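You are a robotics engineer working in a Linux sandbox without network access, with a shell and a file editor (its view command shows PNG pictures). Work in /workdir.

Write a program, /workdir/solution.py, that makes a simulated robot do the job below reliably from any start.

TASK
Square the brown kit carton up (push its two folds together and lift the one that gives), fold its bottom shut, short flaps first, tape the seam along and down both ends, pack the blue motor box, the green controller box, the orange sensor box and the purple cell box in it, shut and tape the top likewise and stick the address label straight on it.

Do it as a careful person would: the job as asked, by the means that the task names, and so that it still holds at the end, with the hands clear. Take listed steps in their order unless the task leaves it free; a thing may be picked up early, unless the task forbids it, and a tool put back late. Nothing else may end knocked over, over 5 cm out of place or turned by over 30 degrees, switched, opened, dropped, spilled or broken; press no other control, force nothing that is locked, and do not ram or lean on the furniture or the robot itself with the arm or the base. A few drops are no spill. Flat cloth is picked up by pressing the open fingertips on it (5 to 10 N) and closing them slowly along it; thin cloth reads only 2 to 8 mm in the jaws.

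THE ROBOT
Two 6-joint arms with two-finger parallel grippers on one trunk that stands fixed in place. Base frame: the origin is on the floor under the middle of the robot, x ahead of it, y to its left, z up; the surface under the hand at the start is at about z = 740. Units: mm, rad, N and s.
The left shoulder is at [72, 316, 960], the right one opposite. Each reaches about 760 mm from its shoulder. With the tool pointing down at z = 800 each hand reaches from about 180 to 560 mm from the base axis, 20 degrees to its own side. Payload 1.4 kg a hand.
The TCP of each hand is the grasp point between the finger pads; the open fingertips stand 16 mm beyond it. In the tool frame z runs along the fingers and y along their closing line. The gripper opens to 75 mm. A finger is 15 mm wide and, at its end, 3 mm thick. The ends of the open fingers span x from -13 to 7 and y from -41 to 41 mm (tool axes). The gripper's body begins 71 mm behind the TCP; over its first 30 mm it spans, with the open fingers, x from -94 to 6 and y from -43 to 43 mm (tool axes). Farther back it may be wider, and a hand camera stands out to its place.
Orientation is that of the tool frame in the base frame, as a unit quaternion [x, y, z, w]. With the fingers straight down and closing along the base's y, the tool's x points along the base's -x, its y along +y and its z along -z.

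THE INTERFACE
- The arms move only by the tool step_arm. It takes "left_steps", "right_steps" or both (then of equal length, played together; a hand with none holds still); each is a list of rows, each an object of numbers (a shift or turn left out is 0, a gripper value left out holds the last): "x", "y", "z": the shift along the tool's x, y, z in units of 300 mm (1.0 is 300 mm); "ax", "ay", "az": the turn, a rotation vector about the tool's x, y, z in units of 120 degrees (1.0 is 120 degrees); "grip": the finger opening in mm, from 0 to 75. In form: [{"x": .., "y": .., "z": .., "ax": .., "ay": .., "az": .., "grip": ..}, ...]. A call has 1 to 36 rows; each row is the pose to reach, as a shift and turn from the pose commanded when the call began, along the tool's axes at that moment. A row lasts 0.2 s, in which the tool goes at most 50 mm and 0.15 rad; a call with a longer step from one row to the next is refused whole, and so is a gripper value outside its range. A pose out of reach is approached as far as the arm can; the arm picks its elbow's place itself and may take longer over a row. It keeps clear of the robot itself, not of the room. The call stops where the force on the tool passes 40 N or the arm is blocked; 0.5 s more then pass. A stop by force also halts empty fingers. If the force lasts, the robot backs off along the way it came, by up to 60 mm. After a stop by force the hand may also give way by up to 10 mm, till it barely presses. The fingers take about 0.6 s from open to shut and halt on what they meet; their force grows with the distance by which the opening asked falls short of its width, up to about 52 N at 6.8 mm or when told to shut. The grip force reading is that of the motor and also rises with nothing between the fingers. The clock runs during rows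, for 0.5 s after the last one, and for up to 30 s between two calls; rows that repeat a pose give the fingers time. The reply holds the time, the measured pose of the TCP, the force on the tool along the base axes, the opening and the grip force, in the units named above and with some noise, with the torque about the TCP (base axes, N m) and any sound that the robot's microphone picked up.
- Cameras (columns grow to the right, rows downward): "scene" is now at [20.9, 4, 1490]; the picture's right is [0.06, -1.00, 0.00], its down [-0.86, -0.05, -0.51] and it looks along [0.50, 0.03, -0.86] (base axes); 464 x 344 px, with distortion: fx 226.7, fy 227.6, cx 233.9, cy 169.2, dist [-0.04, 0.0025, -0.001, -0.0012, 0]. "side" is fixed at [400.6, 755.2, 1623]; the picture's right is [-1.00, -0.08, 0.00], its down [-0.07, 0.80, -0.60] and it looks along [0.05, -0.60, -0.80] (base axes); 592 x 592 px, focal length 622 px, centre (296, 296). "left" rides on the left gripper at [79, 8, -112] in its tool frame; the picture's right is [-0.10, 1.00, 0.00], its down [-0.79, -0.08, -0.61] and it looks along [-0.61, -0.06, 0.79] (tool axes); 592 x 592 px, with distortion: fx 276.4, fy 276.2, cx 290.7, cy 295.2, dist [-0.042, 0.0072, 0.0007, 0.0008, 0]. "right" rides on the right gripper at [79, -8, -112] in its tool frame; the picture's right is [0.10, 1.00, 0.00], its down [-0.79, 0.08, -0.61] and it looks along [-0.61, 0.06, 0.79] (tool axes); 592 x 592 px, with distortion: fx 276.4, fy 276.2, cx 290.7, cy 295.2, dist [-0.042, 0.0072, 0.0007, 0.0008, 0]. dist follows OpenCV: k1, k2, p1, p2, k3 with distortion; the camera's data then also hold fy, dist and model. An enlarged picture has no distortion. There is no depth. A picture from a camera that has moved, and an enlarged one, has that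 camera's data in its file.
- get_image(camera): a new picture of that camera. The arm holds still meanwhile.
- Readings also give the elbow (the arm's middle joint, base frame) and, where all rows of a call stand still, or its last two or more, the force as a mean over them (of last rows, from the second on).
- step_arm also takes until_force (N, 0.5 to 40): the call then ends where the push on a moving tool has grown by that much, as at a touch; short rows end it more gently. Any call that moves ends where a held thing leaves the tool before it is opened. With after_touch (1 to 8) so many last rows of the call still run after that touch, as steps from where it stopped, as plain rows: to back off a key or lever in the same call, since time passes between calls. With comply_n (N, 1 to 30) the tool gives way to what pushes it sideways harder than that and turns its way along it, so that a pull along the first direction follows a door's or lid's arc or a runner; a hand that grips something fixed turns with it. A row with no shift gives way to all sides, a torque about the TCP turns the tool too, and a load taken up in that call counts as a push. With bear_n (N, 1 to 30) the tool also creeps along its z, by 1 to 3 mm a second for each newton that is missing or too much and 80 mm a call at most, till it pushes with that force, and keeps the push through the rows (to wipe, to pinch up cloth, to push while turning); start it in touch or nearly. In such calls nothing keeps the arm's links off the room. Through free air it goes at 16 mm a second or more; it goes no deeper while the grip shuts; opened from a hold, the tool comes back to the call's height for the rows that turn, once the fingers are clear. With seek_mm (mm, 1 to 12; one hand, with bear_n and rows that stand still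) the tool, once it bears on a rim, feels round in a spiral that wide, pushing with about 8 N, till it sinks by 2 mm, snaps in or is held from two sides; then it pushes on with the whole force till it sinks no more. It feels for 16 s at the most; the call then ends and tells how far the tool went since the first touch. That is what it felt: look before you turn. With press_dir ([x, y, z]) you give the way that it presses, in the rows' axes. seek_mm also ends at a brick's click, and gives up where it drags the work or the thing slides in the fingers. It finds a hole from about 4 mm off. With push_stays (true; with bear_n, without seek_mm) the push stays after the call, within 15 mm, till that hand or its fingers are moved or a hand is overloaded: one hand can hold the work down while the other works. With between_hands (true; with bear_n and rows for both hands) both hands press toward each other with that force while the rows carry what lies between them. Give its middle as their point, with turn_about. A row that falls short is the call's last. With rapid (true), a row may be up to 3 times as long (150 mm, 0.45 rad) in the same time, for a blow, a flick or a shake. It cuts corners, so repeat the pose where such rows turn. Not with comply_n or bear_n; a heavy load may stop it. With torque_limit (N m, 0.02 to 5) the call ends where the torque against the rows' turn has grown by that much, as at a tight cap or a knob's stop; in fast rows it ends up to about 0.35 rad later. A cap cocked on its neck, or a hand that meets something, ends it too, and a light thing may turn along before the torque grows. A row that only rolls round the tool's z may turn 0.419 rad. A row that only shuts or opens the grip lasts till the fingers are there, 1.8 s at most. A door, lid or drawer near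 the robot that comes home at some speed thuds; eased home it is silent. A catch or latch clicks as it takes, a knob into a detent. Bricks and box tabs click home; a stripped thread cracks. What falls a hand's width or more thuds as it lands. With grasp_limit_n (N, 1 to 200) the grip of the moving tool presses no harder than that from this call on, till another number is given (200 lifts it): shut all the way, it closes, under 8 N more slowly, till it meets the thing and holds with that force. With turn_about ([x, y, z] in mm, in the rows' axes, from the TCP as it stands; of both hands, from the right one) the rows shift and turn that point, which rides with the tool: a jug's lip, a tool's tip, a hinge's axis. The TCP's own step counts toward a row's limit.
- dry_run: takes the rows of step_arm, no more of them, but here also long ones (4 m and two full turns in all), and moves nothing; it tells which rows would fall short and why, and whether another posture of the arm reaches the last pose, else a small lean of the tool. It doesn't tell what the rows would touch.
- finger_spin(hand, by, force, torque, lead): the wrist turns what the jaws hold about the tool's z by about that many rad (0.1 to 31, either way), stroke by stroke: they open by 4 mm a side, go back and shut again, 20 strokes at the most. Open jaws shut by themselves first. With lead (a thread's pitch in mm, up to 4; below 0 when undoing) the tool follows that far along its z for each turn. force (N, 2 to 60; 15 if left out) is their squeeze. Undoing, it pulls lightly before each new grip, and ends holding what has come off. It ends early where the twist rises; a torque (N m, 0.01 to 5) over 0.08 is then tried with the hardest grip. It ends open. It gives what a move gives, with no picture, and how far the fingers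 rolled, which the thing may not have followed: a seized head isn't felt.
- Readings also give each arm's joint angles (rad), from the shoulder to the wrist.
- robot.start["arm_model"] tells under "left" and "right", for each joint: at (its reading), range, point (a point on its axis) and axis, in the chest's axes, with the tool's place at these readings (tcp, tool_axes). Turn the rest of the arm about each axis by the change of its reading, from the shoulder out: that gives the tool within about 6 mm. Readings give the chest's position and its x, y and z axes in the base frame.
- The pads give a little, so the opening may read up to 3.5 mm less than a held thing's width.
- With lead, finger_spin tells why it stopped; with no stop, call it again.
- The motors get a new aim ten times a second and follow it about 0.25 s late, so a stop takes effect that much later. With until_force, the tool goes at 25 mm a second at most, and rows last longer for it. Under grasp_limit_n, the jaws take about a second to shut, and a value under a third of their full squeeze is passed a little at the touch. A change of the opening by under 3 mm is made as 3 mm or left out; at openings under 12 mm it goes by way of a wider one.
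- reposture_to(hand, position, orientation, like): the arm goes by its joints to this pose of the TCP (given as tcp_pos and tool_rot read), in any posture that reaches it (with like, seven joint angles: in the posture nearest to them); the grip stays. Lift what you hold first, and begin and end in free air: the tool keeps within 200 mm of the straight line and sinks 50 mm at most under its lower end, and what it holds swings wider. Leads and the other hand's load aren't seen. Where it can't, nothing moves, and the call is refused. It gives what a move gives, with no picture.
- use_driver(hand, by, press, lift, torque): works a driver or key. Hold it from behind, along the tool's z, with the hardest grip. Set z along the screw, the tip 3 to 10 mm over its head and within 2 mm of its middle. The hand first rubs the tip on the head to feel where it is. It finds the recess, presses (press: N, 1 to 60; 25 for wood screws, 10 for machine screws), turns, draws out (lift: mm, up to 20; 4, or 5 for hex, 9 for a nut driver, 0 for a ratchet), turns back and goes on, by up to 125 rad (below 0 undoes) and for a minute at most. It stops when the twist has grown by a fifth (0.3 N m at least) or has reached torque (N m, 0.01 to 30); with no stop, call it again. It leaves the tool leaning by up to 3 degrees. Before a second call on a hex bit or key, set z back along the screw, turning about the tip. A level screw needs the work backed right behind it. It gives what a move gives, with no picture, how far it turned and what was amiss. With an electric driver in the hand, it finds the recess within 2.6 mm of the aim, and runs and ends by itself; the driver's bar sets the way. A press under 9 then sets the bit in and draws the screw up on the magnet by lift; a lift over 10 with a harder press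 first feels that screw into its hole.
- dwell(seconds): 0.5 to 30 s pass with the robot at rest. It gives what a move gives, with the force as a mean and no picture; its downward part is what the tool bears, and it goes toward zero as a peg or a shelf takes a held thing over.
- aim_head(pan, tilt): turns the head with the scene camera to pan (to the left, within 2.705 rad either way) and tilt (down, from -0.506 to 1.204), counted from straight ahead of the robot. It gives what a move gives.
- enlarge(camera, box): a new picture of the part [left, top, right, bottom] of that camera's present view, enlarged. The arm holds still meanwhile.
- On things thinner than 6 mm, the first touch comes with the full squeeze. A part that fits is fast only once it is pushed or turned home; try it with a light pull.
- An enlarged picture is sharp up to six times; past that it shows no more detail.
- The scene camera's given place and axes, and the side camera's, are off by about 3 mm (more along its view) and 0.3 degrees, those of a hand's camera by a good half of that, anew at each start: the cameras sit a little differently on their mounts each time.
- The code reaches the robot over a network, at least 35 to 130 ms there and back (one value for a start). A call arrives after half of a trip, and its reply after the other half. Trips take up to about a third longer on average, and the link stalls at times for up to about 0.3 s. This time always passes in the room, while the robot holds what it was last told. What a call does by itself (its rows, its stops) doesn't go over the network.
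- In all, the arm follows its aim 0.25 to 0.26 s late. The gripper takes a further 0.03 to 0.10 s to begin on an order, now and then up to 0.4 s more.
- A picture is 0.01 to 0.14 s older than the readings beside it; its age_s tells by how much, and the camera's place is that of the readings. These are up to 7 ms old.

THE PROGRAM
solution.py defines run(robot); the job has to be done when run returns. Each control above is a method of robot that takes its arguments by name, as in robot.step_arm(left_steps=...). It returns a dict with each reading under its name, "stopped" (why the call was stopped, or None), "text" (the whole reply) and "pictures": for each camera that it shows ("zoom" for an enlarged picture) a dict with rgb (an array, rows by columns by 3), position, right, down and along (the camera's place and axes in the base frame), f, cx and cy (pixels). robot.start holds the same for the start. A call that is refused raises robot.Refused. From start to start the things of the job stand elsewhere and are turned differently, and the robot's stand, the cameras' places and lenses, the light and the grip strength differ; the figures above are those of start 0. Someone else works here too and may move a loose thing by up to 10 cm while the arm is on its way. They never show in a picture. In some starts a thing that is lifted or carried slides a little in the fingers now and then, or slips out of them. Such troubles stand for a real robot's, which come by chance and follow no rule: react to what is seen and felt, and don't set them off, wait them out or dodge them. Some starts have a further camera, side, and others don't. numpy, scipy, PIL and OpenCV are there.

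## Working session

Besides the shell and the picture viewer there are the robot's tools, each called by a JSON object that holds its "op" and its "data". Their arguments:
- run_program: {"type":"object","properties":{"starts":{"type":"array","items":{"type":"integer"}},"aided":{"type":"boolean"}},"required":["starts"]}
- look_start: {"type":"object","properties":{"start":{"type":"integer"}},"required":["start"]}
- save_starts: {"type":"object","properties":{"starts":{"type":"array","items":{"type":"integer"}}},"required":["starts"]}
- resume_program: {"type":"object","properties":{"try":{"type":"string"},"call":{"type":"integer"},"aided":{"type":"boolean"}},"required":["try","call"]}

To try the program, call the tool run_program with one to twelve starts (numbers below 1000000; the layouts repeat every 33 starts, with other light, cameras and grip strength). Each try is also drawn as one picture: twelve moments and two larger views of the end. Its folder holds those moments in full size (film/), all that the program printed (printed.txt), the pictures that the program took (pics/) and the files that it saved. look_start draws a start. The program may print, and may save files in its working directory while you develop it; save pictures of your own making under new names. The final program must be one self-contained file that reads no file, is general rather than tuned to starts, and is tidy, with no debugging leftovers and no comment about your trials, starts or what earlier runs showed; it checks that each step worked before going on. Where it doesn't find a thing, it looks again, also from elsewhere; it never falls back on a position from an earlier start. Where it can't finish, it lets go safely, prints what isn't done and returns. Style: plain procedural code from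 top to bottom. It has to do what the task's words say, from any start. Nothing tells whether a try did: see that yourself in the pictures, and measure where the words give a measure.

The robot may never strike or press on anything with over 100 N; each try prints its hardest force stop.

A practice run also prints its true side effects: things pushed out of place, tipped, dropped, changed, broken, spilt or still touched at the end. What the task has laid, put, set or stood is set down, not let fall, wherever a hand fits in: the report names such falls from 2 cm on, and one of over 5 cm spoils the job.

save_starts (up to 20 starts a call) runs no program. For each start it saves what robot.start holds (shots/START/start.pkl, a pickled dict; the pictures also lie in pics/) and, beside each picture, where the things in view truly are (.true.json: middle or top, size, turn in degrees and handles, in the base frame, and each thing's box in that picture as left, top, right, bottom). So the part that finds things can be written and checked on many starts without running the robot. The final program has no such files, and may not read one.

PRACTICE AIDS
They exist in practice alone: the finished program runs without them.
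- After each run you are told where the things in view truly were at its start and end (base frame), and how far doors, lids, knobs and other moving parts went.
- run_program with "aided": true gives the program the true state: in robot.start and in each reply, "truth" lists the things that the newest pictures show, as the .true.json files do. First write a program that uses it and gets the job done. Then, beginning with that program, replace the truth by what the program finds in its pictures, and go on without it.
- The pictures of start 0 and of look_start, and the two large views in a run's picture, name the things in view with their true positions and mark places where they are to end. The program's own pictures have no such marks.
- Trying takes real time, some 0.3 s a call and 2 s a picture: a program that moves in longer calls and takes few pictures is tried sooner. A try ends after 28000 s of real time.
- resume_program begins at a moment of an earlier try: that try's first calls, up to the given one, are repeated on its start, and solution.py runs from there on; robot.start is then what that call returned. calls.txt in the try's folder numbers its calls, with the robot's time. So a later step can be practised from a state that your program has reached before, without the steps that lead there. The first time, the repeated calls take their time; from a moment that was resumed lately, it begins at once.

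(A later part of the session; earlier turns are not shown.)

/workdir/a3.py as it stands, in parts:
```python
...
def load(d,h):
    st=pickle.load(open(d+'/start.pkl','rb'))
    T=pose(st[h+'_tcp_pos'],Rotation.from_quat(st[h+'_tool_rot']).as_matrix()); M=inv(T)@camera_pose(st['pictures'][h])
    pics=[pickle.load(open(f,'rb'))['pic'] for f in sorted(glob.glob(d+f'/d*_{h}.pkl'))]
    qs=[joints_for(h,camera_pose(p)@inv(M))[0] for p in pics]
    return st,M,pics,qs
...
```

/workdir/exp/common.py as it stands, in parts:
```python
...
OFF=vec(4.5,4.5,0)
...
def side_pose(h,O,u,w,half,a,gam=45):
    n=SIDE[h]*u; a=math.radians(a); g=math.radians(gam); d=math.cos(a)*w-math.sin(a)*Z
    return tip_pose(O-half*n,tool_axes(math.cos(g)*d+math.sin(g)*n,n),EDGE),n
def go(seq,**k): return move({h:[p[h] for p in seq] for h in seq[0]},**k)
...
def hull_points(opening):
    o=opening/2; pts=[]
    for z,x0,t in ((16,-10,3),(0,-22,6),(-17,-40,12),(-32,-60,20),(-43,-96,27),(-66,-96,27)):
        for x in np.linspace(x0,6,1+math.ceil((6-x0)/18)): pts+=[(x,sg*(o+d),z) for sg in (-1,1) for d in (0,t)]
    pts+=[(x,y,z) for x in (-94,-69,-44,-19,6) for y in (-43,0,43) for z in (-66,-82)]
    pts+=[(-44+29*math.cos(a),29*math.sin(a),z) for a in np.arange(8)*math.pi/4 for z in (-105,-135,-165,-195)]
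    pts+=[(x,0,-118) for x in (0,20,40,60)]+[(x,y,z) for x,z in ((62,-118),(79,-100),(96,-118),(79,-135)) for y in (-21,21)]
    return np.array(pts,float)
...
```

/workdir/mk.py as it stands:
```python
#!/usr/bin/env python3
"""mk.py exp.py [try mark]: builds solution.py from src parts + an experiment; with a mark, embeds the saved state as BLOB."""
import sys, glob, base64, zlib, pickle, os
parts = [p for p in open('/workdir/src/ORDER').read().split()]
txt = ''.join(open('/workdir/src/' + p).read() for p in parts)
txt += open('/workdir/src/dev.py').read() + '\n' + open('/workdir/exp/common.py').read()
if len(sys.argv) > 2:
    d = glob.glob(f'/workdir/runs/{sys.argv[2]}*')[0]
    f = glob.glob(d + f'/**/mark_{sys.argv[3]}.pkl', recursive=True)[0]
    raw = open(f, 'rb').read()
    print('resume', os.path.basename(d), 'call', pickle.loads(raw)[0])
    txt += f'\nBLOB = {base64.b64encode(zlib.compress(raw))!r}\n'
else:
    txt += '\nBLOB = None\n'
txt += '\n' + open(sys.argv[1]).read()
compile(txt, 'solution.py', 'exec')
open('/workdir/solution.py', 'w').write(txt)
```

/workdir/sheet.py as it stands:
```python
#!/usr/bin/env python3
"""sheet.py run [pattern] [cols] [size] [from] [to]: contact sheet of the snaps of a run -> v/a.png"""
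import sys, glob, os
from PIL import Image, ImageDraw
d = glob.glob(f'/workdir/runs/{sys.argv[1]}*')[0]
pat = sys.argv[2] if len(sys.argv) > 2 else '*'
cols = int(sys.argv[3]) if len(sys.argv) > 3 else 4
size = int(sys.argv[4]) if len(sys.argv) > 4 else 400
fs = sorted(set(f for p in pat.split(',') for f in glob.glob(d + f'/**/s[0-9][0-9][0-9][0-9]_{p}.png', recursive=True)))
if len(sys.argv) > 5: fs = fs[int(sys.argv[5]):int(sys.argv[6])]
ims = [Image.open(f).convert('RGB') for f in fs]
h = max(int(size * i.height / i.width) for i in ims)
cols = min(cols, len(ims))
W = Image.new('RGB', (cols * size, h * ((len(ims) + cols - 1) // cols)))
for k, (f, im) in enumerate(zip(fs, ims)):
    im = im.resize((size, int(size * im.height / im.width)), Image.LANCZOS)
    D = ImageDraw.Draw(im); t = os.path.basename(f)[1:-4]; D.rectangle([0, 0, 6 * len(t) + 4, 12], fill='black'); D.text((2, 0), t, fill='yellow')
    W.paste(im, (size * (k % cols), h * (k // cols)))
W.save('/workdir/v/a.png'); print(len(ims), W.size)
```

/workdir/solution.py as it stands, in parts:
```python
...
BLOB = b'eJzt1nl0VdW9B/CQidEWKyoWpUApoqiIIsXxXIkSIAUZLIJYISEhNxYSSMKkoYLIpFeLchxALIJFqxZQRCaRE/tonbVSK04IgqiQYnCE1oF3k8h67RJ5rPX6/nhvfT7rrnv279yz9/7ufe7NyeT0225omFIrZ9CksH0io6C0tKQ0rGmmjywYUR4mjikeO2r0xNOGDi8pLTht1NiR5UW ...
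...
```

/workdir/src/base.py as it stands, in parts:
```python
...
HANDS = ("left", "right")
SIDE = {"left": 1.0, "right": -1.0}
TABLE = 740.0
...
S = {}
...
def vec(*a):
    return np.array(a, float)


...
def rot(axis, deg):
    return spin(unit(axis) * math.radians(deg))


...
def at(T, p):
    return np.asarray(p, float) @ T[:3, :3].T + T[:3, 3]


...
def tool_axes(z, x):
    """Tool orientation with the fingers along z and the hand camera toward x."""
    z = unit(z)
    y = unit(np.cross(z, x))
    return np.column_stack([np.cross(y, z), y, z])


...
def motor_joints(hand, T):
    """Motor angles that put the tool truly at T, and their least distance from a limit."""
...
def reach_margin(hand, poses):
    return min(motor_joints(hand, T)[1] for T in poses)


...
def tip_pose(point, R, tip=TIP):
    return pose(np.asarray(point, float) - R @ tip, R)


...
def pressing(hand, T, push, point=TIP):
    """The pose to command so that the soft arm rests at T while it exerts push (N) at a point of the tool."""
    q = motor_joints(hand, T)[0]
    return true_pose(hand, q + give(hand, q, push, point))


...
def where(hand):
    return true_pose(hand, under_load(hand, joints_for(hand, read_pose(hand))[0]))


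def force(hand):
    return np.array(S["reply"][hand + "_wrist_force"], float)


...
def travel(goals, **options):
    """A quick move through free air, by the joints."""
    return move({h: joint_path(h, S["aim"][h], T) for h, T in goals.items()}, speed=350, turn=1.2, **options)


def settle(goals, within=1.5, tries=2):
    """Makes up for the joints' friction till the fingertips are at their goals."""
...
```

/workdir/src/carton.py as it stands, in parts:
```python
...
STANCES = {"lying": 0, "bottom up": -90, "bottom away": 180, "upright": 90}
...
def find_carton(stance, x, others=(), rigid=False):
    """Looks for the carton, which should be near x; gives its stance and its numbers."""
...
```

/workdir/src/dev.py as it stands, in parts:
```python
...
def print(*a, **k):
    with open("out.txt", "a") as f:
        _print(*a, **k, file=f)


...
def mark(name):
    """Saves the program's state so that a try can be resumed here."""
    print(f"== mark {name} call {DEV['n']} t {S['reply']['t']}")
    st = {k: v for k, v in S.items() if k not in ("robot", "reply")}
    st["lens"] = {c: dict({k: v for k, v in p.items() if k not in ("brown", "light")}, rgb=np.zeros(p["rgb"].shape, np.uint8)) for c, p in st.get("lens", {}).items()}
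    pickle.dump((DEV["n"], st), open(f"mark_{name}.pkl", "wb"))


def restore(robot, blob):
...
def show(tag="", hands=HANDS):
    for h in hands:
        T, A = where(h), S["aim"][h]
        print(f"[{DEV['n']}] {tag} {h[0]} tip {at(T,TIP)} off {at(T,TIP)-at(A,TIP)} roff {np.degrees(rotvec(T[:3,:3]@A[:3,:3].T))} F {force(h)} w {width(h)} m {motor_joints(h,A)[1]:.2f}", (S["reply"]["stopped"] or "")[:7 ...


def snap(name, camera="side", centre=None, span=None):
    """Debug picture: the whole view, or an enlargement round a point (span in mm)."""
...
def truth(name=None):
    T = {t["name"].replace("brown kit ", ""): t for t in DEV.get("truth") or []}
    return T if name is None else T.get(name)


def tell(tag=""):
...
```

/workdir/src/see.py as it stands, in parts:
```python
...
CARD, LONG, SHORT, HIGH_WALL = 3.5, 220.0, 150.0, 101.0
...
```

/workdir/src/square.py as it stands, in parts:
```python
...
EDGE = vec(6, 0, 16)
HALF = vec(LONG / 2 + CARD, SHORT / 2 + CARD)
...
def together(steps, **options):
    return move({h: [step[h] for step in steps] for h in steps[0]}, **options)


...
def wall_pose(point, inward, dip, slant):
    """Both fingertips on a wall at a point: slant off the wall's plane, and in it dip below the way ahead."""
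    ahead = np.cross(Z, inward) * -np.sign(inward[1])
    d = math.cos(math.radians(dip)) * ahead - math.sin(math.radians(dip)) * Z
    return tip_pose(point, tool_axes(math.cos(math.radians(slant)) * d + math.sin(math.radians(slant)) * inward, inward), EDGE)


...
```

```bash
cd /workdir && ls runs/038*/mark* runs/0[0-2]*/mark*; cat runs/038_start51/out.txt | cut -c1-220; cat exp/p1.py; tail -5 runs/038_start46/out.txt | cut -c1-200
```

```text
runs/006_start12/mark_down.pkl
runs/006_start12/mark_sq.pkl
runs/007_start12/mark_pushed.pkl
runs/007_start12/mark_sq.pkl
runs/008_start111/mark_in.pkl
runs/008_start12/mark_in.pkl
runs/008_start45/mark_in.pkl
runs/008_start78/mark_in.pkl
runs/009_start12/mark_in.pkl
runs/009_start45/mark_in.pkl
runs/012_start45/mark_end.pkl
runs/013_start45/mark_end.pkl
runs/013_start45/mark_held.pkl
runs/015_start34/mark_cal.pkl
runs/015_start45/mark_cal.pkl
runs/016_start45/mark_end.pkl
runs/016_start45/mark_slid.pkl
runs/017_start45/mark_end.pkl
runs/017_start45/mark_slid.pkl
runs/018_start45/mark_end.pkl
runs/018_start45/mark_gave.pkl
runs/018_start45/mark_ninety.pkl
runs/019_start45/mark_end.pkl
runs/021_start45/mark_alone.pkl
runs/021_start45/mark_end.pkl
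runs/022_start45/mark_held.pkl
runs/022_start45/mark_rest.pkl
runs/023_start45/mark_along.pkl
runs/023_start45/mark_end.pkl
runs/023_start45/mark_wall.pkl
runs/024_start45/mark_hard.pkl
runs/025_start45/mark_flat.pkl
runs/029_start45/mark_lying.pkl
runs/029_start45/mark_stand.pkl
runs/038_start34/mark_cal.pkl
runs/038_start34/mark_slid.pkl
runs/038_start34/mark_up.pkl
runs/038_start46/mark_cal.pkl
runs/038_start46/mark_slid.pkl
runs/038_start51/mark_cal.pkl
runs/038_start51/mark_lying.pkl
runs/038_start51/mark_slid.pkl
runs/038_start51/mark_stand.pkl
runs/038_start51/mark_up.pkl
runs/038_start53/mark_cal.pkl
runs/038_start53/mark_slid.pkl
runs/038_start65/mark_cal.pkl
runs/038_start65/mark_slid.pkl
runs/038_start65/mark_up.pkl
runs/038_start78/mark_cal.pkl
runs/038_start78/mark_slid.pkl
runs/038_start78/mark_up.pkl
flat [490.6 -46.4 -69.5]
[20]  carton ([487.0, -46.0, 742.0], -69.0, 0) bw=178.0 lw=2.0
gap 134.49362593527277 -329.0 [440. -20.] [440.  -10.3 -90. ]
== mark cal call 22 t 26.9
flat [448.7 -17.8 -82.8]
[29]  carton ([446.0, -18.0, 742.0], -83.0, 0) bw=178.0
== mark slid call 29 t 38.5
[34] touch l tip [436.6  97.6 744.6] off [ 44.1 -49.3  68.3] roff [-15.6  -6.6   0.7] F [-0.4 -0.9 19.8] w 0.0 m 1.04 
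[34] touch r tip [ 484.3 -266.9  747.7] off [  8.4 -12.    5.2] roff [-1.3 -2.4 -0.2] F [ 2.6 -4.   2.5] w 0.0 m 0.35 
fold [251.6   4.    7.7] stop [-117.6    1.1    3.2]
[35] arc(4.5, 32) l tip [433.5 105.7 743.8] off [25.9 20.  49.4] roff [-2.6 -1.4  3.1] F [-2.5 20.7 26.2] w 0.0 m 0.99 
[35] arc(4.5, 32) r tip [ 479.8 -257.4  759.2] off [  44.1 -127.9  -59.8] roff [-23.2 -17.2   2.8] F [  8.3 -31.7   0. ] w 0.0 m 0.22 
[36] arc(25, 11) l tip [434.1 107.4 743.4] off [23.6 -5.1 45.1] roff [-5.6 -2.7  1.1] F [-2.   6.4 17.3] w 0.0 m 1.02 
[36] arc(25, 11) r tip [ 478.6 -246.2  799.9] off [ 12.1 -42.1 -17.5] roff [-6.9 -3.9  0.2] F [  5.8 -10.9  -0.2] w 0.0 m 0.28 
[37] arc(92, 5) l tip [434.5 107.2 743.5] off [ 23.6 -13.1  43.8] roff [-6.5 -3.3  0.5] F [-0.8  5.1 16.3] w 0.0 m 1.02 
[37] arc(92, 5) r tip [ 464.5 -105.2  895.2] off [ 5.3 -5.8  7.9] roff [ 0.2 -1.1 -0.7] F [ 7.3 -2.2  3.5] w 0.0 m 0.36 
[40] over r tip [442.1 -22.8 853.9] off [ 4.5  2.7 51.5] roff [ 6.5  0.7 -1.6] F [ 1.3 -7.  14.1] w 0.0 m 0.42 
[45] SEEN lying [452.1  -6.6 -82.   91. ] share 0.83 TRUE lying [449.5  -5.8 -82.4  91.1] rms 0.6 err [ 2.6 -0.8  0.4 -0.1]
[45]  carton ([450.0, -7.0, 742.0], -82.0, 0) lw=91.1 rw=91.1
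== mark up call 45 t 74.5
[49] SEEN lying [452.3  -6.6 -82.   91.1] share 0.82 TRUE lying [449.5  -5.8 -82.4  91.1] rms 0.6 err [ 2.9 -0.7  0.5 -0. ]
[49]  carton ([450.0, -7.0, 742.0], -82.0, 0) lw=91.1 rw=91.1
== mark lying call 49 t 83.4
dips {'left': 28, 'right': 16} [np.float64(0.18), np.float64(0.32)]
[53] squeezed l tip [439.3 111.3 845.3] off [ 12.1  21.3 -10.9] roff [2.  1.7 6.2] F [-2.6  8.5  5.1] w 55.1 m 0.18 
[53] squeezed r tip [ 477.7 -119.4  850.4] off [ 25.7 -21.5   0.1] roff [-1.3 -0.6 -7.5] F [ 2.3 -5.5 -1.6] w 54.9 m 0.35 
[54] lifted l tip [426.7  90.1 938.9] off [-0.7  0.8 -7. ] roff [1.  0.8 0.7] F [ 0.8  0.4 -1.4] w 55.1 m 0.34 
[54] lifted r tip [457.4 -99.7 935.4] off [ 4.4 -2.2 -3.3] roff [-0.   0.6 -0.8] F [-0.5 -0.6  0.9] w 54.9 m 0.37 
[55] turned l tip [435.4  82.1 940.2] off [-3.9 -2.8 -1.3] roff [ 0.2 -0.2 -0.4] F [-2.5  0.1 -2.5] w 55.1 m 0.28 
[55] turned r tip [455.3 -99.2 936.5] off [-1.   1.1 -1. ] roff [0.6 0.7 0.3] F [-1.1  0.6 -2. ] w 54.9 m 0.44 
[56]  carton ([429.0, 15.0, 742.0], -83.0, 0) bw=97.9 ltf=1.3 lw=82.1 rw=82.1
LOST
[59] SEEN lying [465.9  -1.8   3.5  21.7] share 0.38 TRUE lying [430.3   5.2 -82.9  82.2] rms 0.4 err [ 35.6  -7.   86.4 -60.4]
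[62] SEEN lying [423.9  -3.2 -83.7  88.5] share 0.56 TRUE lying [430.3   5.2 -82.9  82.2] rms 0.4 err [-6.4 -8.4 -0.7  6.3]
[62]  carton ([429.0, 15.0, 742.0], -83.0, 0) ltf=1.3 lw=82.1 rw=82.1
== mark stand call 62 t 104.4
def run(robot):
    begin(robot); S['flaps']={}
    T=calibrate(); print('flat',table_numbers(T)); tell()
    travel(PARK); picture('scene')
    b=truth('order board'); g=truth('red tape gun')
    left=at(pose(b['centre'],rot(Z,b['yaw'])),CORNERS*np.array(b['size'])/2)[:,1].min(); right=g['centre'][1]+64
    mid=(left+right)/2; S['work']=vec(440,np.clip(mid,-20,50)); goal=on_table([440,min(mid+87,130),-90]); print('gap',left,right,S['work'],table_numbers(goal))
    mark('cal')
    drag_flat(T,goal); travel(PARK)
    T=find_flat_carton()[0]; print('flat',table_numbers(T)); tell()
    mark('slid')
    lift_fold(T,8); hands_up()
    st,x=find_carton('lying',np.r_[table_numbers(T),88]); tell()
    S['x']=x; mark('up')
    if x[3]<60: return
    push_lying(x,S['work'][1])
    st,x=find_carton('lying',vec(x[0],S['work'][1],-90,x[3])); tell()
    S['x']=x; mark('lying')
    quarter_turn('lying',x,S['work']-(15,0),32,0)
    st,x=find_carton('bottom up',vec(*(S['work']-(15,0)),-90,90),['lying']); tell()
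    S['x']=x; mark('stand')
[39] arc(25, 11) l tip [445.2 172.6 744.2] off [18.5  7.  44. ] roff [-3.3 -1.5  2.4] F [-1.4  9.  17.2] w 0.0 m 0.82 
[39] arc(25, 11) r tip [ 448.  -189.1  805.4] off [  8.8 -36.3 -14.3] roff [-6.3 -1.9 -1.5] F [ 0.  -9.6 -1.5] w 0.0 m 0.70 
[40] arc(92, 5) l tip [445.1 172.6 743.9] off [16.  -2.4 42.1] roff [-4.7 -1.3  1.7] F [-1.2  5.1 14.9] w 0.0 m 0.82 
[40] arc(92, 5) r tip [445.6 -49.1 895.5] off [ 2.1 -7.6  6. ] roff [-0.4 -1.2 -0.5] F [-1.6 -2.6  1.4] w 0.0 m 0.53 
[43] over r tip [433.8  40.2 853.4] off [ 8.4 15.6 57.2] roff [ 8.  -1.3 -0. ] F [-5.6 -6.2 13. ] w 0.0 m 0.45 
```

```bash
cd /workdir && cat > exp/r4.py <<'EOF'
def run(robot):
    restore(robot,BLOB); S['flaps']={}
    O=vec(453,58,740+78)+OFF; u=-Y; w=X; half=113.5
    def d(): return round(float(np.linalg.norm(at(where('left'),EDGE)-at(where('right'),EDGE))),1)
    def P(up,f,out=0,lift=0,t=0,gam=52,da=0):
        r={}
        for h in HANDS:
            T,n=side_pose(h,O+up*Z+rot(Y,t)@(30*Z),u,w,half+out,20+t+da,gam); r[h]=pressing(h,T,f*n+lift*Z,EDGE)
        return r
    def look(tag):
        snap('tr',centre=vec(450,60,900),span=460)
        T=truth(); print(tag,S['reply']['t'],d(),force('left'),force('right'),[T[n]['centre'] for n in ('carton left wall','carton right wall','carton back wall') if n in T],T['carton']['tilt'] if 'carton' in T else '')
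    travel(P(70,0,50,da=18),grips={h:60 for h in HANDS})
    go([P(5,0,30,da=18),P(5,0,12,da=18)],speed=120); settle(P(5,0,12,da=18))
    go([P(5,0,da=18),P(5,8,da=18)],speed=70); look('squeezed 38')
    go([P(45,8,0,0.5,da=18)],speed=70); look('lifted 38')
    go([P(45,8,0,0.5,t=-10,da=18)],speed=70); look('back -10')
    go([P(55,8,0,0.5,t=-18,da=18)],speed=70); look('back -18')
    go([P(45,8,0,0.5,t=0,da=18)],speed=70); look('0')
    go([P(45,8,0,0.5,t=8,da=18)],speed=70); look('8')
    go([P(55,8,0,0.5,t=18,da=18)],speed=70); look('18')
EOF
./mk.py exp/r4.py 030 lying
```

```text
resume 030_start45 call 88
```

{"op": "resume_program", "data": {"try": "030_start45", "call": 88, "aided": true}}

```text
start 45: the program ran to its end; ended at 123 s after 18 calls; force stops 0; side effects: kit carton right is still touched; kit carton left is still touched; picture: runs/043_start45/film.png
truly, at the start (base frame, mm): brown kit carton middle [479.0, 34.0, 742.0], turned -90.0 degrees; blue motor box middle [431.0, 501.0, 762.0], turned -42.0 degrees; brown kit carton inside top [435.0, 34.0, 818.0], turned -90.0 degrees; green controller box middle [499.0, 429.0, 759.0], turned -49.0 degrees; orange sensor box middle [354.0, 425.0, 760.0], turned -51.0 degrees; purple cell box middle [424.0, 353.0, 759.0], turned -40.0 degrees; address label middle [529.0, -450.0, 815.0], turned -90.0 degrees; red tape gun middle [476.0, -295.0, 769.0], turned 0.0 degrees; label feeder middle [555.0, -450.0, 777.0], turned -90.0 degrees; brown kit carton right bottom flap middle [394.0, -151.0, 744.0], turned to -0.0 degrees (shut 90.0, open 0.0); order board middle [425.0, 425.0, 744.0], turned -45.0 degrees; brown kit carton back bottom flap middle [390.0, -116.0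, 751.0], turned to 0.0 degrees (shut 90.0, open 0.0); brown kit carton right wall middle [479.0, -151.0, 744.0], turned to 2.0 degrees (shut 90.0, open 0.0); brown kit carton back wall middle [479.0, -116.0, 751.0], turned to 178.0 degrees (shut 90.0, open 0.0); brown kit carton back top flap middle [568.0, -116.0, 751.0], turned to 0.0 degrees (shut 90.0, open 0.0)
truly, at the end (base frame, mm): brown kit carton middle [451.0, 65.0, 742.0], turned -90.0 degrees; blue motor box middle [431.0, 501.0, 762.0], turned -42.0 degrees; green controller box middle [499.0, 429.0, 759.0], turned -49.0 degrees; orange sensor box middle [354.0, 425.0, 760.0], turned -51.0 degrees; purple cell box middle [424.0, 353.0, 759.0], turned -40.0 degrees; address label middle [529.0, -450.0, 815.0], turned -90.0 degrees; brown kit carton right wall middle [450.0, -49.0, 819.0], turned to 87.9 degrees (shut 90.0, open 0.0); brown kit carton left wall middle [452.0, 175.0, 819.0], turned to 87.9 degrees (shut 90.0, open 0.0); brown kit carton right top flap middle [535.0, -49.0, 818.0], turned to 1.0 degrees (shut 90.0, open 0.0); brown kit carton left top flap middle [537.0, 173.0, 819.0], turned to 1.2 degrees (shut 90.0, open 0.0); brown kit carton right bottom flap middle [365.0, -48.0, 818.0], turned to -0.0 degrees (shut 90.0, open 0.0); brown kit carton back wall middle [451.0, 60.0, 895.0], turned to 92.1 degrees (shut 90.0, open 0.0); brown kit carton left bottom flap middle [367.0, 175.0, 819.0], turned to 0.0 degrees (shut 90.0, open 0.0); brown kit carton back top flap middle [540.0, 59.0, 895.0], turned to 0.0 degrees (shut 90.0, open 0.0); brown kit carton back bottom flap middle [362.0, 61.0, 895.0], turned to 0.0 degrees (shut 90.0, open 0.0); red tape gun middle [431.0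, -258.0, 769.0], turned 60.0 degrees
truly, parts that move: brown kit carton right bottom flap turns from 90 (shut) to 0 (open) degrees: -0 at the start, -0 to -0 on the way, -0 at the end; brown kit carton back bottom flap turns from 90 (shut) to 0 (open) degrees: 0 at the start, 0 to 0 on the way, 0 at the end; brown kit carton right wall turns from 90 (shut) to 0 (open) degrees: 2 at the start, 2 to 90.5 on the way, 87.9 at the end; brown kit carton back wall turns from 90 (shut) to 0 (open) degrees: 178 at the start, 89.5 to 178 on the way, 92.1 at the end; brown kit carton back top flap turns from 90 (shut) to 0 (open) degrees: 0 at the start, 0 to 0 on the way, 0 at the end; brown kit carton left wall turns from 90 (shut) to 0 (open) degrees: 78.9 at the start, 78.9 to 90.5 on the way, 87.9 at the end; brown kit carton right top flap turns from 90 (shut) to 0 (open) degrees: 1 at the start, 1 to 1 on the way, 1 at the end; brown kit carton left top flap turns from 90 (shut) to 0 (open) degrees: 1.2 at the start, 1.2 to 1.2 on the way, 1.2 at the end
```

```bash
cd /workdir && cat runs/043*/out.txt
```

```text
squeezed 38 113.3 222.6 [ 1.9  5.6 -1.4] [ 1.7 -7.3  1.3] [[452.0, 170.0, 819.0], [454.0, -54.0, 819.0], [453.0, 58.0, 895.0]] 0
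lifted 38 115.1 221.7 [ 0.7  5.9 -1.9] [-0.3 -6.7 -1.4] [[452.0, 171.0, 819.0], [454.0, -53.0, 819.0], [453.0, 59.0, 895.0]] 0
back -10 116.6 221.2 [0.6 6.8 1. ] [-0.3 -8.   2.4] [[453.0, 172.0, 819.0], [454.0, -52.0, 819.0], [453.0, 60.0, 895.0]] 0
back -18 118.0 221.1 [ 2.4  8.  -2.8] [ 0.9 -8.1  0.1] [[453.0, 172.0, 821.0], [452.0, -52.0, 822.0], [451.0, 60.0, 898.0]] 1
0 119.6 221.4 [0.8 6.9 1.4] [-1.1 -6.9 -2.2] [[451.0, 173.0, 819.0], [451.0, -51.0, 819.0], [451.0, 62.0, 895.0]] 0
8 121.1 221.6 [-1.4  5.9 -0.3] [-1.  -6.  -1.4] [[451.0, 172.0, 819.0], [451.0, -51.0, 819.0], [451.0, 61.0, 895.0]] 0
18 122.6 220.9 [-1.5  6.1 -1.3] [-2.5 -5.8 -1.9] [[452.0, 175.0, 819.0], [450.0, -49.0, 819.0], [451.0, 60.0, 895.0]] 0
```

```bash
cd /workdir && cat > exp/r5.py <<'EOF'
def run(robot):
    restore(robot,BLOB); S['flaps']={}
    O=vec(453,58,740+78)+OFF; u=-Y; w=X; half=113.5
    def d(): return round(float(np.linalg.norm(at(where('left'),EDGE)-at(where('right'),EDGE))),1)
    def P(up,f,out,dip,gam):
        r={}
        for h in HANDS:
            T,n=side_pose(h,O+(up+30)*Z,u,w,half+out,dip,gam); r[h]=pressing(h,T,f*n+0.5*Z*(up>0),EDGE)
        return r
    def look(tag):
        snap('tr',centre=vec(450,60,900),span=460)
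        T=truth(); print(tag,S['reply']['t'],d(),force('left'),force('right'),[T[n]['centre'] for n in ('carton left wall','carton right wall','carton back wall') if n in T],T['carton']['tilt'] if 'carton' in T else '')
    travel(P(70,0,50,38,52),grips={h:60 for h in HANDS})
    for op,dip,gam in ((60,22,52),(30,38,52),(0,38,52),(60,50,52),(60,38,38),(60,45,66),(0,70,52),(0,90,52),(40,90,52)):
        try:
            go([P(5,0,15,dip,gam)],speed=150,grips={h:op for h in HANDS},hold=1)
            go([P(0,0,0,dip,gam),P(0,7,0,dip,gam),P(0,7,0,dip,gam),P(0,7,0,dip,gam),P(22,7,0,dip,gam)],speed=70); look(f'{op,dip,gam}')
            go([P(0,7,0,dip,gam),P(0,0,12,dip,gam)],speed=100)
        except Trouble as e: print(op,dip,gam,e)
EOF
./mk.py exp/r5.py 030 lying
```

```text
resume 030_start45 call 88
```

{"op": "resume_program", "data": {"try": "030_start45", "call": 88, "aided": true}}

```text
start 45: the program ran to its end; ended at 159 s after 37 calls; force stops 0; side effects: none; picture: runs/044_start45/film.png
truly, at the start (base frame, mm): brown kit carton middle [479.0, 34.0, 742.0], turned -90.0 degrees; blue motor box middle [431.0, 501.0, 762.0], turned -42.0 degrees; brown kit carton inside top [435.0, 34.0, 818.0], turned -90.0 degrees; green controller box middle [499.0, 429.0, 759.0], turned -49.0 degrees; orange sensor box middle [354.0, 425.0, 760.0], turned -51.0 degrees; purple cell box middle [424.0, 353.0, 759.0], turned -40.0 degrees; address label middle [529.0, -450.0, 815.0], turned -90.0 degrees; red tape gun middle [476.0, -295.0, 769.0], turned 0.0 degrees; label feeder middle [555.0, -450.0, 777.0], turned -90.0 degrees; brown kit carton right bottom flap middle [394.0, -151.0, 744.0], turned to -0.0 degrees (shut 90.0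, open 0.0); order board middle [425.0, 425.0, 744.0], turned -45.0 degrees; brown kit carton back bottom flap middle [390.0, -116.0, 751.0], turned to 0.0 degrees (shut 90.0, open 0.0); brown kit carton right wall middle [479.0, -151.0, 744.0], turned to 2.0 degrees (shut 90.0, open 0.0); brown kit carton back wall middle [479.0, -116.0, 751.0], turned to 178.0 degrees (shut 90.0, open 0.0); brown kit carton back top flap middle [568.0, -116.0, 751.0], turned to 0.0 degrees (shut 90.0, open 0.0)
truly, at the end (base frame, mm): brown kit carton middle [445.0, 68.0, 742.0], turned -90.0 degrees; blue motor box middle [431.0, 501.0, 762.0], turned -42.0 degrees; green controller box middle [499.0, 429.0, 759.0], turned -49.0 degrees; orange sensor box middle [354.0, 425.0, 760.0], turned -51.0 degrees; purple cell box middle [424.0, 353.0, 759.0], turned -40.0 degrees; address label middle [529.0, -450.0, 815.0], turned -90.0 degrees; brown kit carton left wall middle [445.0, 173.0, 819.0], turned to 85.2 degrees (shut 90.0, open 0.0); brown kit carton right wall middle [444.0, -50.0, 818.0], turned to 85.2 degrees (shut 90.0, open 0.0); brown kit carton left top flap middle [530.0, 172.0, 819.0], turned to 1.2 degrees (shut 90.0, open 0.0); brown kit carton right top flap middle [529.0, -50.0, 818.0], turned to 1.0 degrees (shut 90.0, open 0.0); brown kit carton left bottom flap middle [360.0, 174.0, 819.0], turned to 0.0 degrees (shut 90.0, open 0.0); brown kit carton right bottom flap middle [359.0, -50.0, 818.0], turned to -0.0 degrees (shut 90.0, open 0.0); brown kit carton back wall middle [445.0, 55.0, 895.0], turned to 94.8 degrees (shut 90.0, open 0.0); brown kit carton back top flap middle [534.0, 55.0, 895.0], turned to 0.0 degrees (shut 90.0, open 0.0); brown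 kit carton back bottom flap middle [356.0, 56.0, 895.0], turned to 0.0 degrees (shut 90.0, open 0.0); brown kit carton front top flap middle [534.0, 67.0, 742.0], turned to 1.1 degrees (shut 90.0, open 0.0)
truly, parts that move: brown kit carton right bottom flap turns from 90 (shut) to 0 (open) degrees: -0 at the start, -0 to -0 on the way, -0 at the end; brown kit carton back bottom flap turns from 90 (shut) to 0 (open) degrees: 0 at the start, 0 to 0 on the way, 0 at the end; brown kit carton right wall turns from 90 (shut) to 0 (open) degrees: 2 at the start, 2 to 90.1 on the way, 85.2 at the end; brown kit carton back wall turns from 90 (shut) to 0 (open) degrees: 178 at the start, 90 to 178 on the way, 94.8 at the end; brown kit carton back top flap turns from 90 (shut) to 0 (open) degrees: 0 at the start, 0 to 0 on the way, 0 at the end; brown kit carton left wall turns from 90 (shut) to 0 (open) degrees: 78.9 at the start, 78.9 to 90.1 on the way, 85.2 at the end; brown kit carton right top flap turns from 90 (shut) to 0 (open) degrees: 1 at the start, 1 to 1 on the way, 1 at the end; brown kit carton left top flap turns from 90 (shut) to 0 (open) degrees: 1.2 at the start, 1.2 to 1.2 on the way, 1.2 at the end
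```

```bash
cd /workdir && cat runs/044*/out.txt
```

```text
(60, 22, 52) 112.3 222.2 [ 0.   5.4 -4.1] [ 0.4 -5.8 -0.8] [[451.0, 171.0, 837.0], [453.0, -52.0, 835.0], [453.0, 59.0, 913.0]] 1
(30, 38, 52) 118.0 222.2 [ 0.9  5.5 -2.1] [ 0.8 -5.1 -0.9] [[451.0, 172.0, 819.0], [453.0, -52.0, 819.0], [452.0, 59.0, 895.0]] 0
(0, 38, 52) 123.1 222.2 [ 1.1  4.6 -2.3] [-2.4 -4.6  0.2] [[450.0, 173.0, 819.0], [450.0, -51.0, 819.0], [450.0, 58.0, 895.0]] 0
(60, 50, 52) 128.5 222.3 [ 1.2  5.9 -2.4] [-0.8 -5.8 -1.3] [[449.0, 173.0, 819.0], [455.0, -50.0, 819.0], [452.0, 59.0, 895.0]] 0
(60, 38, 38) 134.3 222.8 [ 1.4  5.6 -0.1] [-0.5 -5.1 -1.3] [[449.0, 173.0, 819.0], [454.0, -51.0, 819.0], [451.0, 59.0, 895.0]] 0
(60, 45, 66) 140.4 221.8 [ 1.7  6.  -2.9] [ 1.6 -5.9 -1.9] [[448.0, 172.0, 837.0], [454.0, -52.0, 836.0], [451.0, 58.0, 913.0]] 0
(0, 70, 52) 146.2 222.4 [ 0.6  5.4 -1.2] [ 0.3 -5.7 -1.3] [[446.0, 173.0, 819.0], [447.0, -51.0, 819.0], [446.0, 57.0, 895.0]] 0
(0, 90, 52) 152.0 221.7 [-0.3  5.5 -1. ] [ 2.9 -6.5 -2. ] [[446.0, 174.0, 819.0], [445.0, -50.0, 819.0], [445.0, 58.0, 895.0]] 0
(40, 90, 52) 157.2 221.6 [ 1.1  7.3 -0.5] [ 0.  -7.3 -1.7] [[445.0, 174.0, 819.0], [444.0, -50.0, 819.0], [445.0, 57.0, 895.0]] 0
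```

```bash
cd /workdir && cat lib.py | head -40; cat > a15.py <<'EOF'
import numpy as np, math
src=''.join(open('/workdir/src/'+p).read() for p in open('/workdir/src/ORDER').read().split())
exec(src); exec(open('/workdir/exp/common.py').read())
S['error']={h:np.zeros(12) for h in HANDS}; S['load']={}
np.set_printoptions(precision=2,suppress=True,linewidth=200)
H=hull_points(55)
def P(h,c,t,d0,down,f,dz=30,dw=0):
    dip=d0+t; s=max(math.sin(math.radians(min(dip,90))),0.3)
    slant=max(50,math.degrees(math.acos(min(1,down/s))))
    n=-SIDE[h]*Y
    a=math.radians(t); z=740+127.5*math.sin(a)+78.5*math.cos(a)+3
    p=vec(c[0],c[1],z)+rot(Y,t)@vec(dw,0,dz)-113.5*n
    T=wall_pose(p,n,dip,slant)
    return T,pressing(h,T,f*n,EDGE)
for down in (0.24,0.18):
  print('down',down)
  for x in (380,410,440,470):
    row=[]
    for y in (-60,-20,20,60):
        best=max((min(reach_margin('left',P('left',(x,y),t,d0,down,8)) for t in (0,15,30,60,90)),d0) for d0 in range(-20,50,4))
        low=min(at(P('left',(x,y),t,best[1],down,8)[0],H)[:,2].min() for t in range(0,91,10))
        row.append(f'{best[0]:.2f}@{best[1]:3d} low {low:.0f}')
    print(x,row)
for t in (0,30,60,90): print(t,np.degrees(motor_joints('left',P('left',(430,20),t,12,0.22,8)[1])[0]))
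EOF
python3 a15.py
```

```text
import glob,pickle,os,sys,json
from PIL import Image
for p in open('/workdir/src/ORDER').read().split(): exec(compile(open('/workdir/src/'+p).read(),p,'exec'))
np.set_printoptions(precision=1, suppress=True, linewidth=170)
def grid(ims,cols,size,out='/workdir/v/a.png'):
    ims=[cv2.resize(np.ascontiguousarray(i),(size,int(size*i.shape[0]/i.shape[1])),interpolation=cv2.INTER_AREA) for i in ims]
    h=max(i.shape[0] for i in ims); W=np.zeros((h*((len(ims)+cols-1)//cols),size*cols,3),np.uint8)
    for k,i in enumerate(ims): W[h*(k//cols):h*(k//cols)+i.shape[0],size*(k%cols):size*(k%cols+1)]=i
    Image.fromarray(W).save(out)
def tr(start,name):
    for t in start['truth']:
        if t['name'].replace('brown kit ','')==name: return t
down 0.24
380 ['-0.20@ 16 low 774', '0.18@ 28 low 770', '0.21@ 32 low 770', '0.15@ 24 low 771']
410 ['-0.14@ 16 low 774', '0.19@ 28 low 770', '0.21@ 32 low 770', '0.12@ 20 low 772']
440 ['-0.09@ 12 low 776', '0.19@ 24 low 771', '0.20@ 24 low 771', '0.08@ 16 low 774']
470 ['-0.04@  8 low 779', '0.19@ 20 low 772', '0.20@ 16 low 774', '0.03@ 12 low 776']
down 0.18
380 ['-0.36@ 12 low 771', '0.12@ 28 low 766', '0.15@ 28 low 766', '0.12@ 20 low 768']
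410 ['-0.28@  8 low 774', '0.13@ 24 low 766', '0.15@ 28 low 766', '0.08@ 16 low 769']
440 ['-0.21@  4 low 777', '0.13@ 20 low 768', '0.15@ 28 low 766', '0.04@ 12 low 771']
470 ['-0.16@  0 low 781', '0.13@ 16 low 769', '0.14@ 20 low 768', '-0.02@  8 low 774']
0 [  1.27  47.8  144.65 -91.22  35.34  89.72]
30 [ -0.97  36.86 120.4  -18.59  16.1   82.24]
60 [ -0.76  44.63 101.01  29.49  12.82  75.98]
90 [-0.72 57.49 88.05 59.11 13.93 76.65]
```

```bash
cd /workdir && cat > src/turn.py <<'EOF'


# ---------------------------------------------------------------- turning the carton over

HEEL = vec(-10, 0, 16)


def squeeze_pose(point, inward, dip):
    """Both fingertips on an end wall, their line dip off the upright; the fingers stay nearly level, as they slide otherwise."""
    slant = max(math.radians(64), math.acos(min(1.0, 0.2 / math.sin(math.radians(np.clip(dip, 5, 90))))))
    ahead = np.cross(Z, inward) * -np.sign(inward[1])
    d = math.cos(math.radians(dip)) * ahead - math.sin(math.radians(dip)) * Z
    return tip_pose(point, tool_axes(math.cos(slant) * d + math.sin(slant) * inward, -inward), HEEL)


def carry(stance, x, to, goal, spot, opening, squeeze=9.0):
    """Takes the carton between the hands, at a spot of its end walls, and sets it down at goal in another stance."""
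    first, last = STANCES[stance], STANCES[to]
    shear = (spot[1] / math.tan(math.radians(x[3]))) * X

    def hold(hand, dip, t, gap=0.0, push=0.0, up=0.0, way=None):
        way = t if way is None else way
        angle = first + (last - first) * t
        R = rot(Z, x[2] + (-90 - x[2]) * way) @ rot(X, angle)
        below = max(-R[2, 1] * (HIGH_WALL / 2 + 77), R[2, 1] * (HIGH_WALL + CARD) / 2) + abs(R[2, 2]) * HALF[1]
        middle = vec(*(x[:2] + (goal - x[:2]) * way), TABLE + below + up)
        inward = SIDE[hand] * R[:, 0]
        point = middle + R @ (vec(0, *spot) + shear * (push == 0 and t == 0)) - (HALF[0] + gap) * inward
        return pressing(hand, squeeze_pose(point, inward, dip + max(first, last) - angle), push * inward + 0.05 * min(up, 10) * Z, HEEL)

    ways = {0: 0, 0.1: 0.5, 0.25: 0.9} if last < first else {0: 0, 0.1: 0.05, 0.25: 0.1, 0.4: 0.2, 0.55: 0.3, 0.7: 0.5, 0.85: 0.8}
    steps = [(t, ways.get(t, 1.0)) for t in (0, 0.1, 0.25, 0.4, 0.55, 0.7, 0.85, 1)]

    def margin(hand, dip):
        return reach_margin(hand, [hold(hand, dip, t, 0, squeeze, 10, way) for t, way in steps] + [hold(hand, dip, t, 25) for t in (0, 1)])

    dips = {h: max(range(0, 37, 3), key=lambda dip: min(0.3, margin(h, dip)) - dip / 1000) for h in HANDS}
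    print('dips',dips,[round(margin(h,dips[h]),2) for h in HANDS])

    def both(t, **how):
        return {h: hold(h, dips[h], t, **how) for h in HANDS}

    travel(both(0, gap=28, up=70), grips={h: opening for h in HANDS})
    together([both(0, gap=25, up=4), both(0, gap=16)], speed=120)
    settle(both(0, gap=16), 2.5)
    together([both(0), both(0, push=squeeze), both(0, push=squeeze, up=14)], speed=70); show('lifted')
    for part in (steps[1:3], steps[3:5], steps[5:]):
        together([both(t, push=squeeze, up=14, way=way) for t, way in part], speed=120); show('turned'); snap('tu'); tell()
    together([both(1, push=squeeze, up=-3)], speed=60)
    together([both(1), both(1, gap=25), both(1, gap=28, up=70)], speed=100)
EOF
cat > exp/r6.py <<'EOF'
def run(robot):
    restore(robot,BLOB); S['flaps']={}
    st,x=find_carton('lying',vec(455,45,-90,79))
    carry('lying',x,'bottom up',vec(430,5),(-25,35),50)
    st,x=find_carton('bottom up',vec(430,5,-90,90),['lying']); tell(); snap('end')
    S['x']=x; mark('stand')
EOF
./mk.py exp/r6.py 030 lying
```

```text
resume 030_start45 call 88
```

{"op": "resume_program", "data": {"try": "030_start45", "call": 88, "aided": true}}

```text
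start 45: the program crashed; ended at 126 s after 14 calls; force stops 0; side effects: kit carton right is still touched; kit carton left is still touched; picture: runs/045_start45/film.png
truly, at the start (base frame, mm): brown kit carton middle [479.0, 34.0, 742.0], turned -90.0 degrees; blue motor box middle [431.0, 501.0, 762.0], turned -42.0 degrees; brown kit carton inside top [435.0, 34.0, 818.0], turned -90.0 degrees; green controller box middle [499.0, 429.0, 759.0], turned -49.0 degrees; orange sensor box middle [354.0, 425.0, 760.0], turned -51.0 degrees; purple cell box middle [424.0, 353.0, 759.0], turned -40.0 degrees; address label middle [529.0, -450.0, 815.0], turned -90.0 degrees; red tape gun middle [476.0, -295.0, 769.0], turned 0.0 degrees; label feeder middle [555.0, -450.0, 777.0], turned -90.0 degrees; brown kit carton right bottom flap middle [394.0, -151.0, 744.0], turned to -0.0 degrees (shut 90.0, open 0.0); order board middle [425.0, 425.0, 744.0], turned -45.0 degrees; brown kit carton back bottom flap middle [390.0, -116.0, 751.0], turned to 0.0 degrees (shut 90.0, open 0.0); brown kit carton right wall middle [479.0, -151.0, 744.0], turned to 2.0 degrees (shut 90.0, open 0.0); brown kit carton back wall middle [479.0, -116.0, 751.0], turned to 178.0 degrees (shut 90.0, open 0.0); brown kit carton back top flap middle [568.0, -116.0, 751.0], turned to 0.0 degrees (shut 90.0, open 0.0)
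truly, at the end (base frame, mm): brown kit carton middle [387.0, 4.0, 849.0], turned -89.0 degrees; blue motor box middle [431.0, 501.0, 762.0], turned -42.0 degrees; brown kit carton inside top [438.0, 5.0, 922.0], turned -89.0 degrees; green controller box middle [499.0, 429.0, 759.0], turned -49.0 degrees; orange sensor box middle [354.0, 425.0, 760.0], turned -51.0 degrees; purple cell box middle [424.0, 353.0, 759.0], turned -40.0 degrees; address label middle [529.0, -450.0, 815.0], turned -90.0 degrees; brown kit carton left wall middle [455.0, 115.0, 881.0], turned to 88.5 degrees (shut 90.0, open 0.0); brown kit carton right wall middle [459.0, -109.0, 881.0], turned to 88.5 degrees (shut 90.0, open 0.0); brown kit carton left bottom flap middle [419.0, 114.0, 959.0], turned to 0.0 degrees (shut 90.0, open 0.0); brown kit carton right bottom flap middle [424.0, -109.0, 959.0], turned to -0.0 degrees (shut 90.0, open 0.0); brown kit carton left top flap middle [490.0, 115.0, 804.0], turned to 1.2 degrees (shut 90.0, open 0.0); brown kit carton right top flap middle [495.0, -107.0, 804.0], turned to 1.0 degrees (shut 90.0, open 0.0); brown kit carton back wall middle [527.0, 3.0, 913.0], turned to 91.5 degrees (shut 90.0, open 0.0); brown kit carton back bottom flap middle [490.0, 2.0, 994.0], turned to 0.0 degrees (shut 90.0, open 0.0); brown kit carton back top flap middle [564.0, 3.0, 833.0], turned to 0.0 degrees (shut 90.0, open 0.0)
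truly, parts that move: brown kit carton right bottom flap turns from 90 (shut) to 0 (open) degrees: -0 at the start, -0 to -0 on the way, -0 at the end; brown kit carton back bottom flap turns from 90 (shut) to 0 (open) degrees: 0 at the start, 0 to 0 on the way, 0 at the end; brown kit carton right wall turns from 90 (shut) to 0 (open) degrees: 2 at the start, 2 to 90 on the way, 88.5 at the end; brown kit carton back wall turns from 90 (shut) to 0 (open) degrees: 178 at the start, 90 to 178 on the way, 91.5 at the end; brown kit carton back top flap turns from 90 (shut) to 0 (open) degrees: 0 at the start, 0 to 0 on the way, 0 at the end; brown kit carton left wall turns from 90 (shut) to 0 (open) degrees: 78.9 at the start, 78.9 to 90 on the way, 88.5 at the end; brown kit carton right top flap turns from 90 (shut) to 0 (open) degrees: 1 at the start, 1 to 1 on the way, 1 at the end; brown kit carton left top flap turns from 90 (shut) to 0 (open) degrees: 1.2 at the start, 1.2 to 1.2 on the way, 1.2 at the end
Traceback (most recent call last):
  File "solution.py", line 1113, in run
    carry('lying',x,'bottom up',vec(430,5),(-25,35),50)
    ~~~~~^^^^^^^^^^^^^^^^^^^^^^^^^^^^^^^^^^^^^^^^^^^^^^
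  File "solution.py", line 851, in carry
    together([both(1), both(1, gap=25), both(1, gap=28, up=70)], speed=100)
    ~~~~~~~~^^^^^^^^^^^^^^^^^^^^^^^^^^^^^^^^^^^^^^^^^^^^^^^^^^^^^^^^^^^^^^^
  File "solution.py", line 719, in together
    return move({h: [step[h] for step in steps] for h in steps[0]}, **options)
  File "solution.py", line 884, in move
    out = _move(*a, **k)
  File "solution.py", line 270, in move
    raise Trouble(f"the {h} hand can't reach {aim[h][:3, 3].round()} with joints {np.degrees(q).round()}")
<run_path>.Trouble: the right hand can't reach [ 463. -152.  904.] with joints [ -1.  54.  67.  89.  12. -97.]
```

```bash
cd /workdir && cat runs/045*/out.txt; ./sheet.py 045 '*' 4 400
```

```text
[90] SEEN lying [455.2  45.7 -89.4  78.6] share 0.81 TRUE lying [453.1  43.8 -89.9  79. ] rms 0.6 err [ 2.2  1.9  0.5 -0.3]
dips {'left': 21, 'right': 21} [np.float64(0.07), np.float64(0.05)]
[95] lifted l tip [434.1 158.5 865.1] off [19.7 23.  -8.2] roff [1.7 0.7 7.3] F [-0.9  6.5  0.4] w 49.9 m 0.10 
[95] lifted r tip [433.6 -66.9 867. ] off [ 17.7 -25.5 -12.3] roff [-1.5  2.  -7.1] F [-0.7 -8.  -0.1] w 49.9 m 0.09 
[96] turned l tip [424.6 122.8 909.1] off [ 14.1  20.3 -15. ] roff [2.8 1.7 5.8] F [-0.5  5.9 -3.9] w 49.9 m 0.22 
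[96] turned r tip [ 425.  -101.9  911.2] off [ 14.7 -19.1 -13.3] roff [-2.7  1.3 -5.8] F [-1.4 -4.7 -1.8] w 49.9 m 0.25 
[97]  carton ([397.0, 8.0, 802.0], -90.0, 24) bw=90.0 ltf=1.2 lw=90.0 rtf=1.0 rw=90.0
[98] turned l tip [440.1 117.2 938.5] off [ 10.7  19.1 -11.9] roff [3.7 0.4 4.1] F [-3.4  4.  -0.7] w 49.9 m 0.12 
[98] turned r tip [ 441.8 -106.4  936.4] off [ 13.  -19.7 -13.7] roff [-3.7  0.2 -4.7] F [-4.  -3.6 -0.6] w 49.9 m 0.12 
[99]  carton ([374.0, 5.0, 848.0], -90.0, 47) bw=90.1 ltf=1.2 lw=89.9 rtf=1.0 rw=89.9
[100] turned l tip [471.4 115.8 923.4] off [14.5 19.8  9.6] roff [ 0.6 -3.3  2.7] F [ 4.3 10.1  3. ] w 49.9 m 0.08 
[100] turned r tip [ 474.6 -106.2  927.8] off [ 19.1 -21.7  14.3] roff [ 0.1 -4.8 -3. ] F [-0.7 -5.1  2.9] w 49.9 m 0.08 
[101]  carton ([383.0, 4.0, 847.0], -89.0, 63) bw=91.7 ltf=1.2 lw=88.3 rtf=1.0 rw=88.3
3 (1200, 400)
```

View /workdir/v/a.png

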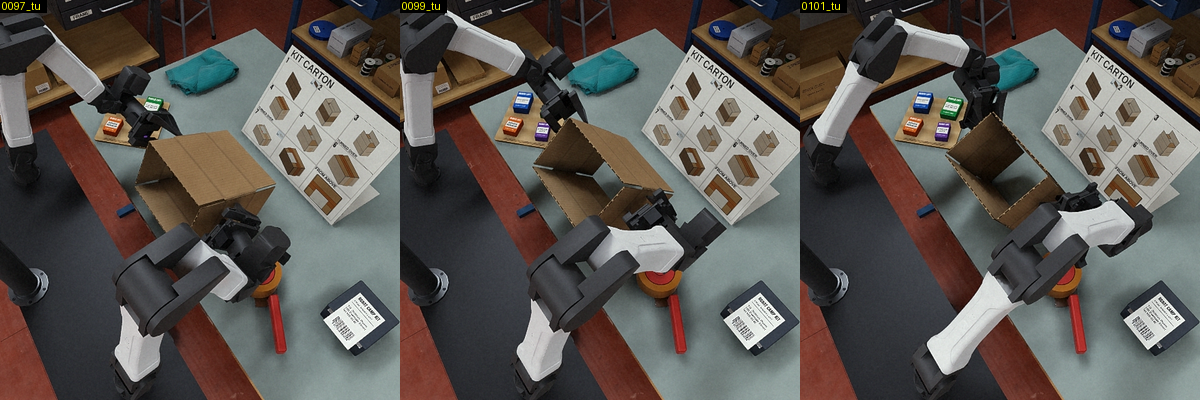

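```bash
cd /workdir && grep -h "^#10[02]\|^#98" runs/045*/log.txt | cut -c1-900; python3 - <<'EOF'
import pickle,numpy as np
np.set_printoptions(precision=1,suppress=True,linewidth=200)
n,S=pickle.load(open('/workdir/runs/030_start45/mark_lying.pkl','rb')) if __import__('os').path.exists('/workdir/runs/030_start45/mark_lying.pkl') else (0,None)
print(S and S['error'])
EOF
ls runs/030*
```

```text
#98 step_arm {'left_steps': 4, 'right_steps': 4} real 80.2 stopped=None | t: 121.8 | left_tcp_pos: [438.1, 124.7, 942.1] | left_tool_rot: [0.643, 0.437, -0.316, 0.544] | left_wrist_force: [-3.4, 4.0, -0.7] | left_torque: [-0.08, -0.04, 0.16] | left_width: 49.9 | left_finger_force: 0.0 | left_joint angles: [0.065, 0.291, 0.0, 2.084, 0.199, 0.251, -1.436] | right_tcp_pos: [447.5, -124.2, 930.0] | right_tool_rot: [0.617, -0.47, -0.354, -0.523] | right_wrist_force: [-4.0, -3.6, -0.6] | right_torque: [-0.02, -0.12, -0.22] | right_width: 49.9 | right_finger_force: 0.0 | right_joint angles: [0.061, 0.375, 0.0, 2.007, 0.244, 0.236, -1.368] | left joints allow a turn about the tool's z of: [0.524, -3.665] | right joints allow a turn about the tool's z of: [3.665, -0.698]
#100 step_arm {'left_steps': 6, 'right_steps': 6} real 97.4 stopped=None | t: 124.2 | left_tcp_pos: [463.5, 122.7, 916.7] | left_tool_rot: [0.494, 0.578, -0.521, 0.389] | left_wrist_force: [4.3, 10.1, 3.0] | left_torque: [0.0, -0.2, 0.14] | left_width: 49.9 | left_finger_force: 0.0 | left_joint angles: [0.049, 0.745, 0.0, 1.454, 1.056, 0.157, -1.463] | right_tcp_pos: [478.0, -123.7, 922.9] | right_tool_rot: [-0.455, 0.594, 0.549, 0.372] | right_wrist_force: [-0.7, -5.1, 2.9] | right_torque: [0.03, -0.07, -0.32] | right_width: 49.9 | right_finger_force: 0.6 | right_joint angles: [0.038, 0.829, 0.0, 1.311, 1.162, 0.122, -1.408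] | left joints allow a turn about the tool's z of: [0.524, -3.665] | right joints allow a turn about the tool's z of: [3.665, -0.698]
#102 step_arm {'left_steps': 2, 'right_steps': 2} real 108.8 stopped=None | t: 125.6 | left_tcp_pos: [467.3, 122.9, 911.8] | left_tool_rot: [0.485, 0.569, -0.529, 0.402] | left_wrist_force: [-2.7, 5.2, 5.7] | left_torque: [-0.05, -0.09, 0.3] | left_width: 49.9 | left_finger_force: 0.2 | left_joint angles: [0.042, 0.773, 0.0, 1.454, 1.037, 0.119, -1.478] | right_tcp_pos: [484.7, -122.9, 916.6] | right_tool_rot: [-0.455, 0.582, 0.55, 0.389] | right_wrist_force: [-0.7, -5.4, 6.9] | right_torque: [0.04, -0.15, -0.32] | right_width: 49.9 | right_finger_force: 0.1 | right_joint angles: [0.037, 0.852, 0.0, 1.311, 1.115, 0.093, -1.415] | left joints allow a turn about the tool's z of: [0.524, -3.665] | right joints allow a turn about the tool's z of: [3.665, -0.698]
{'left': array([-0.8, -0.8,  1.2,  2.3, -2.1,  2.2, 16.4,  3.9, -0.6,  0.4, -0.7,  0. ]), 'right': array([  0. ,  -1.1,   0.3,  -3.6,  -0.4,   1.5, -10.3,   2.1,   3.7,  -0.3,  -0. ,   0. ])}
calls.txt
film
film.png
log.txt
mark_lying.pkl
mark_stand.pkl
out.txt
pics
printed.txt
rec.jsonl
s0084_s1.png
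s0086_s2.png
s0088_slid.png
s0094_sq.png
s0096_li.png
s0098_tu.png
s0101_fr.png
solution.py
```

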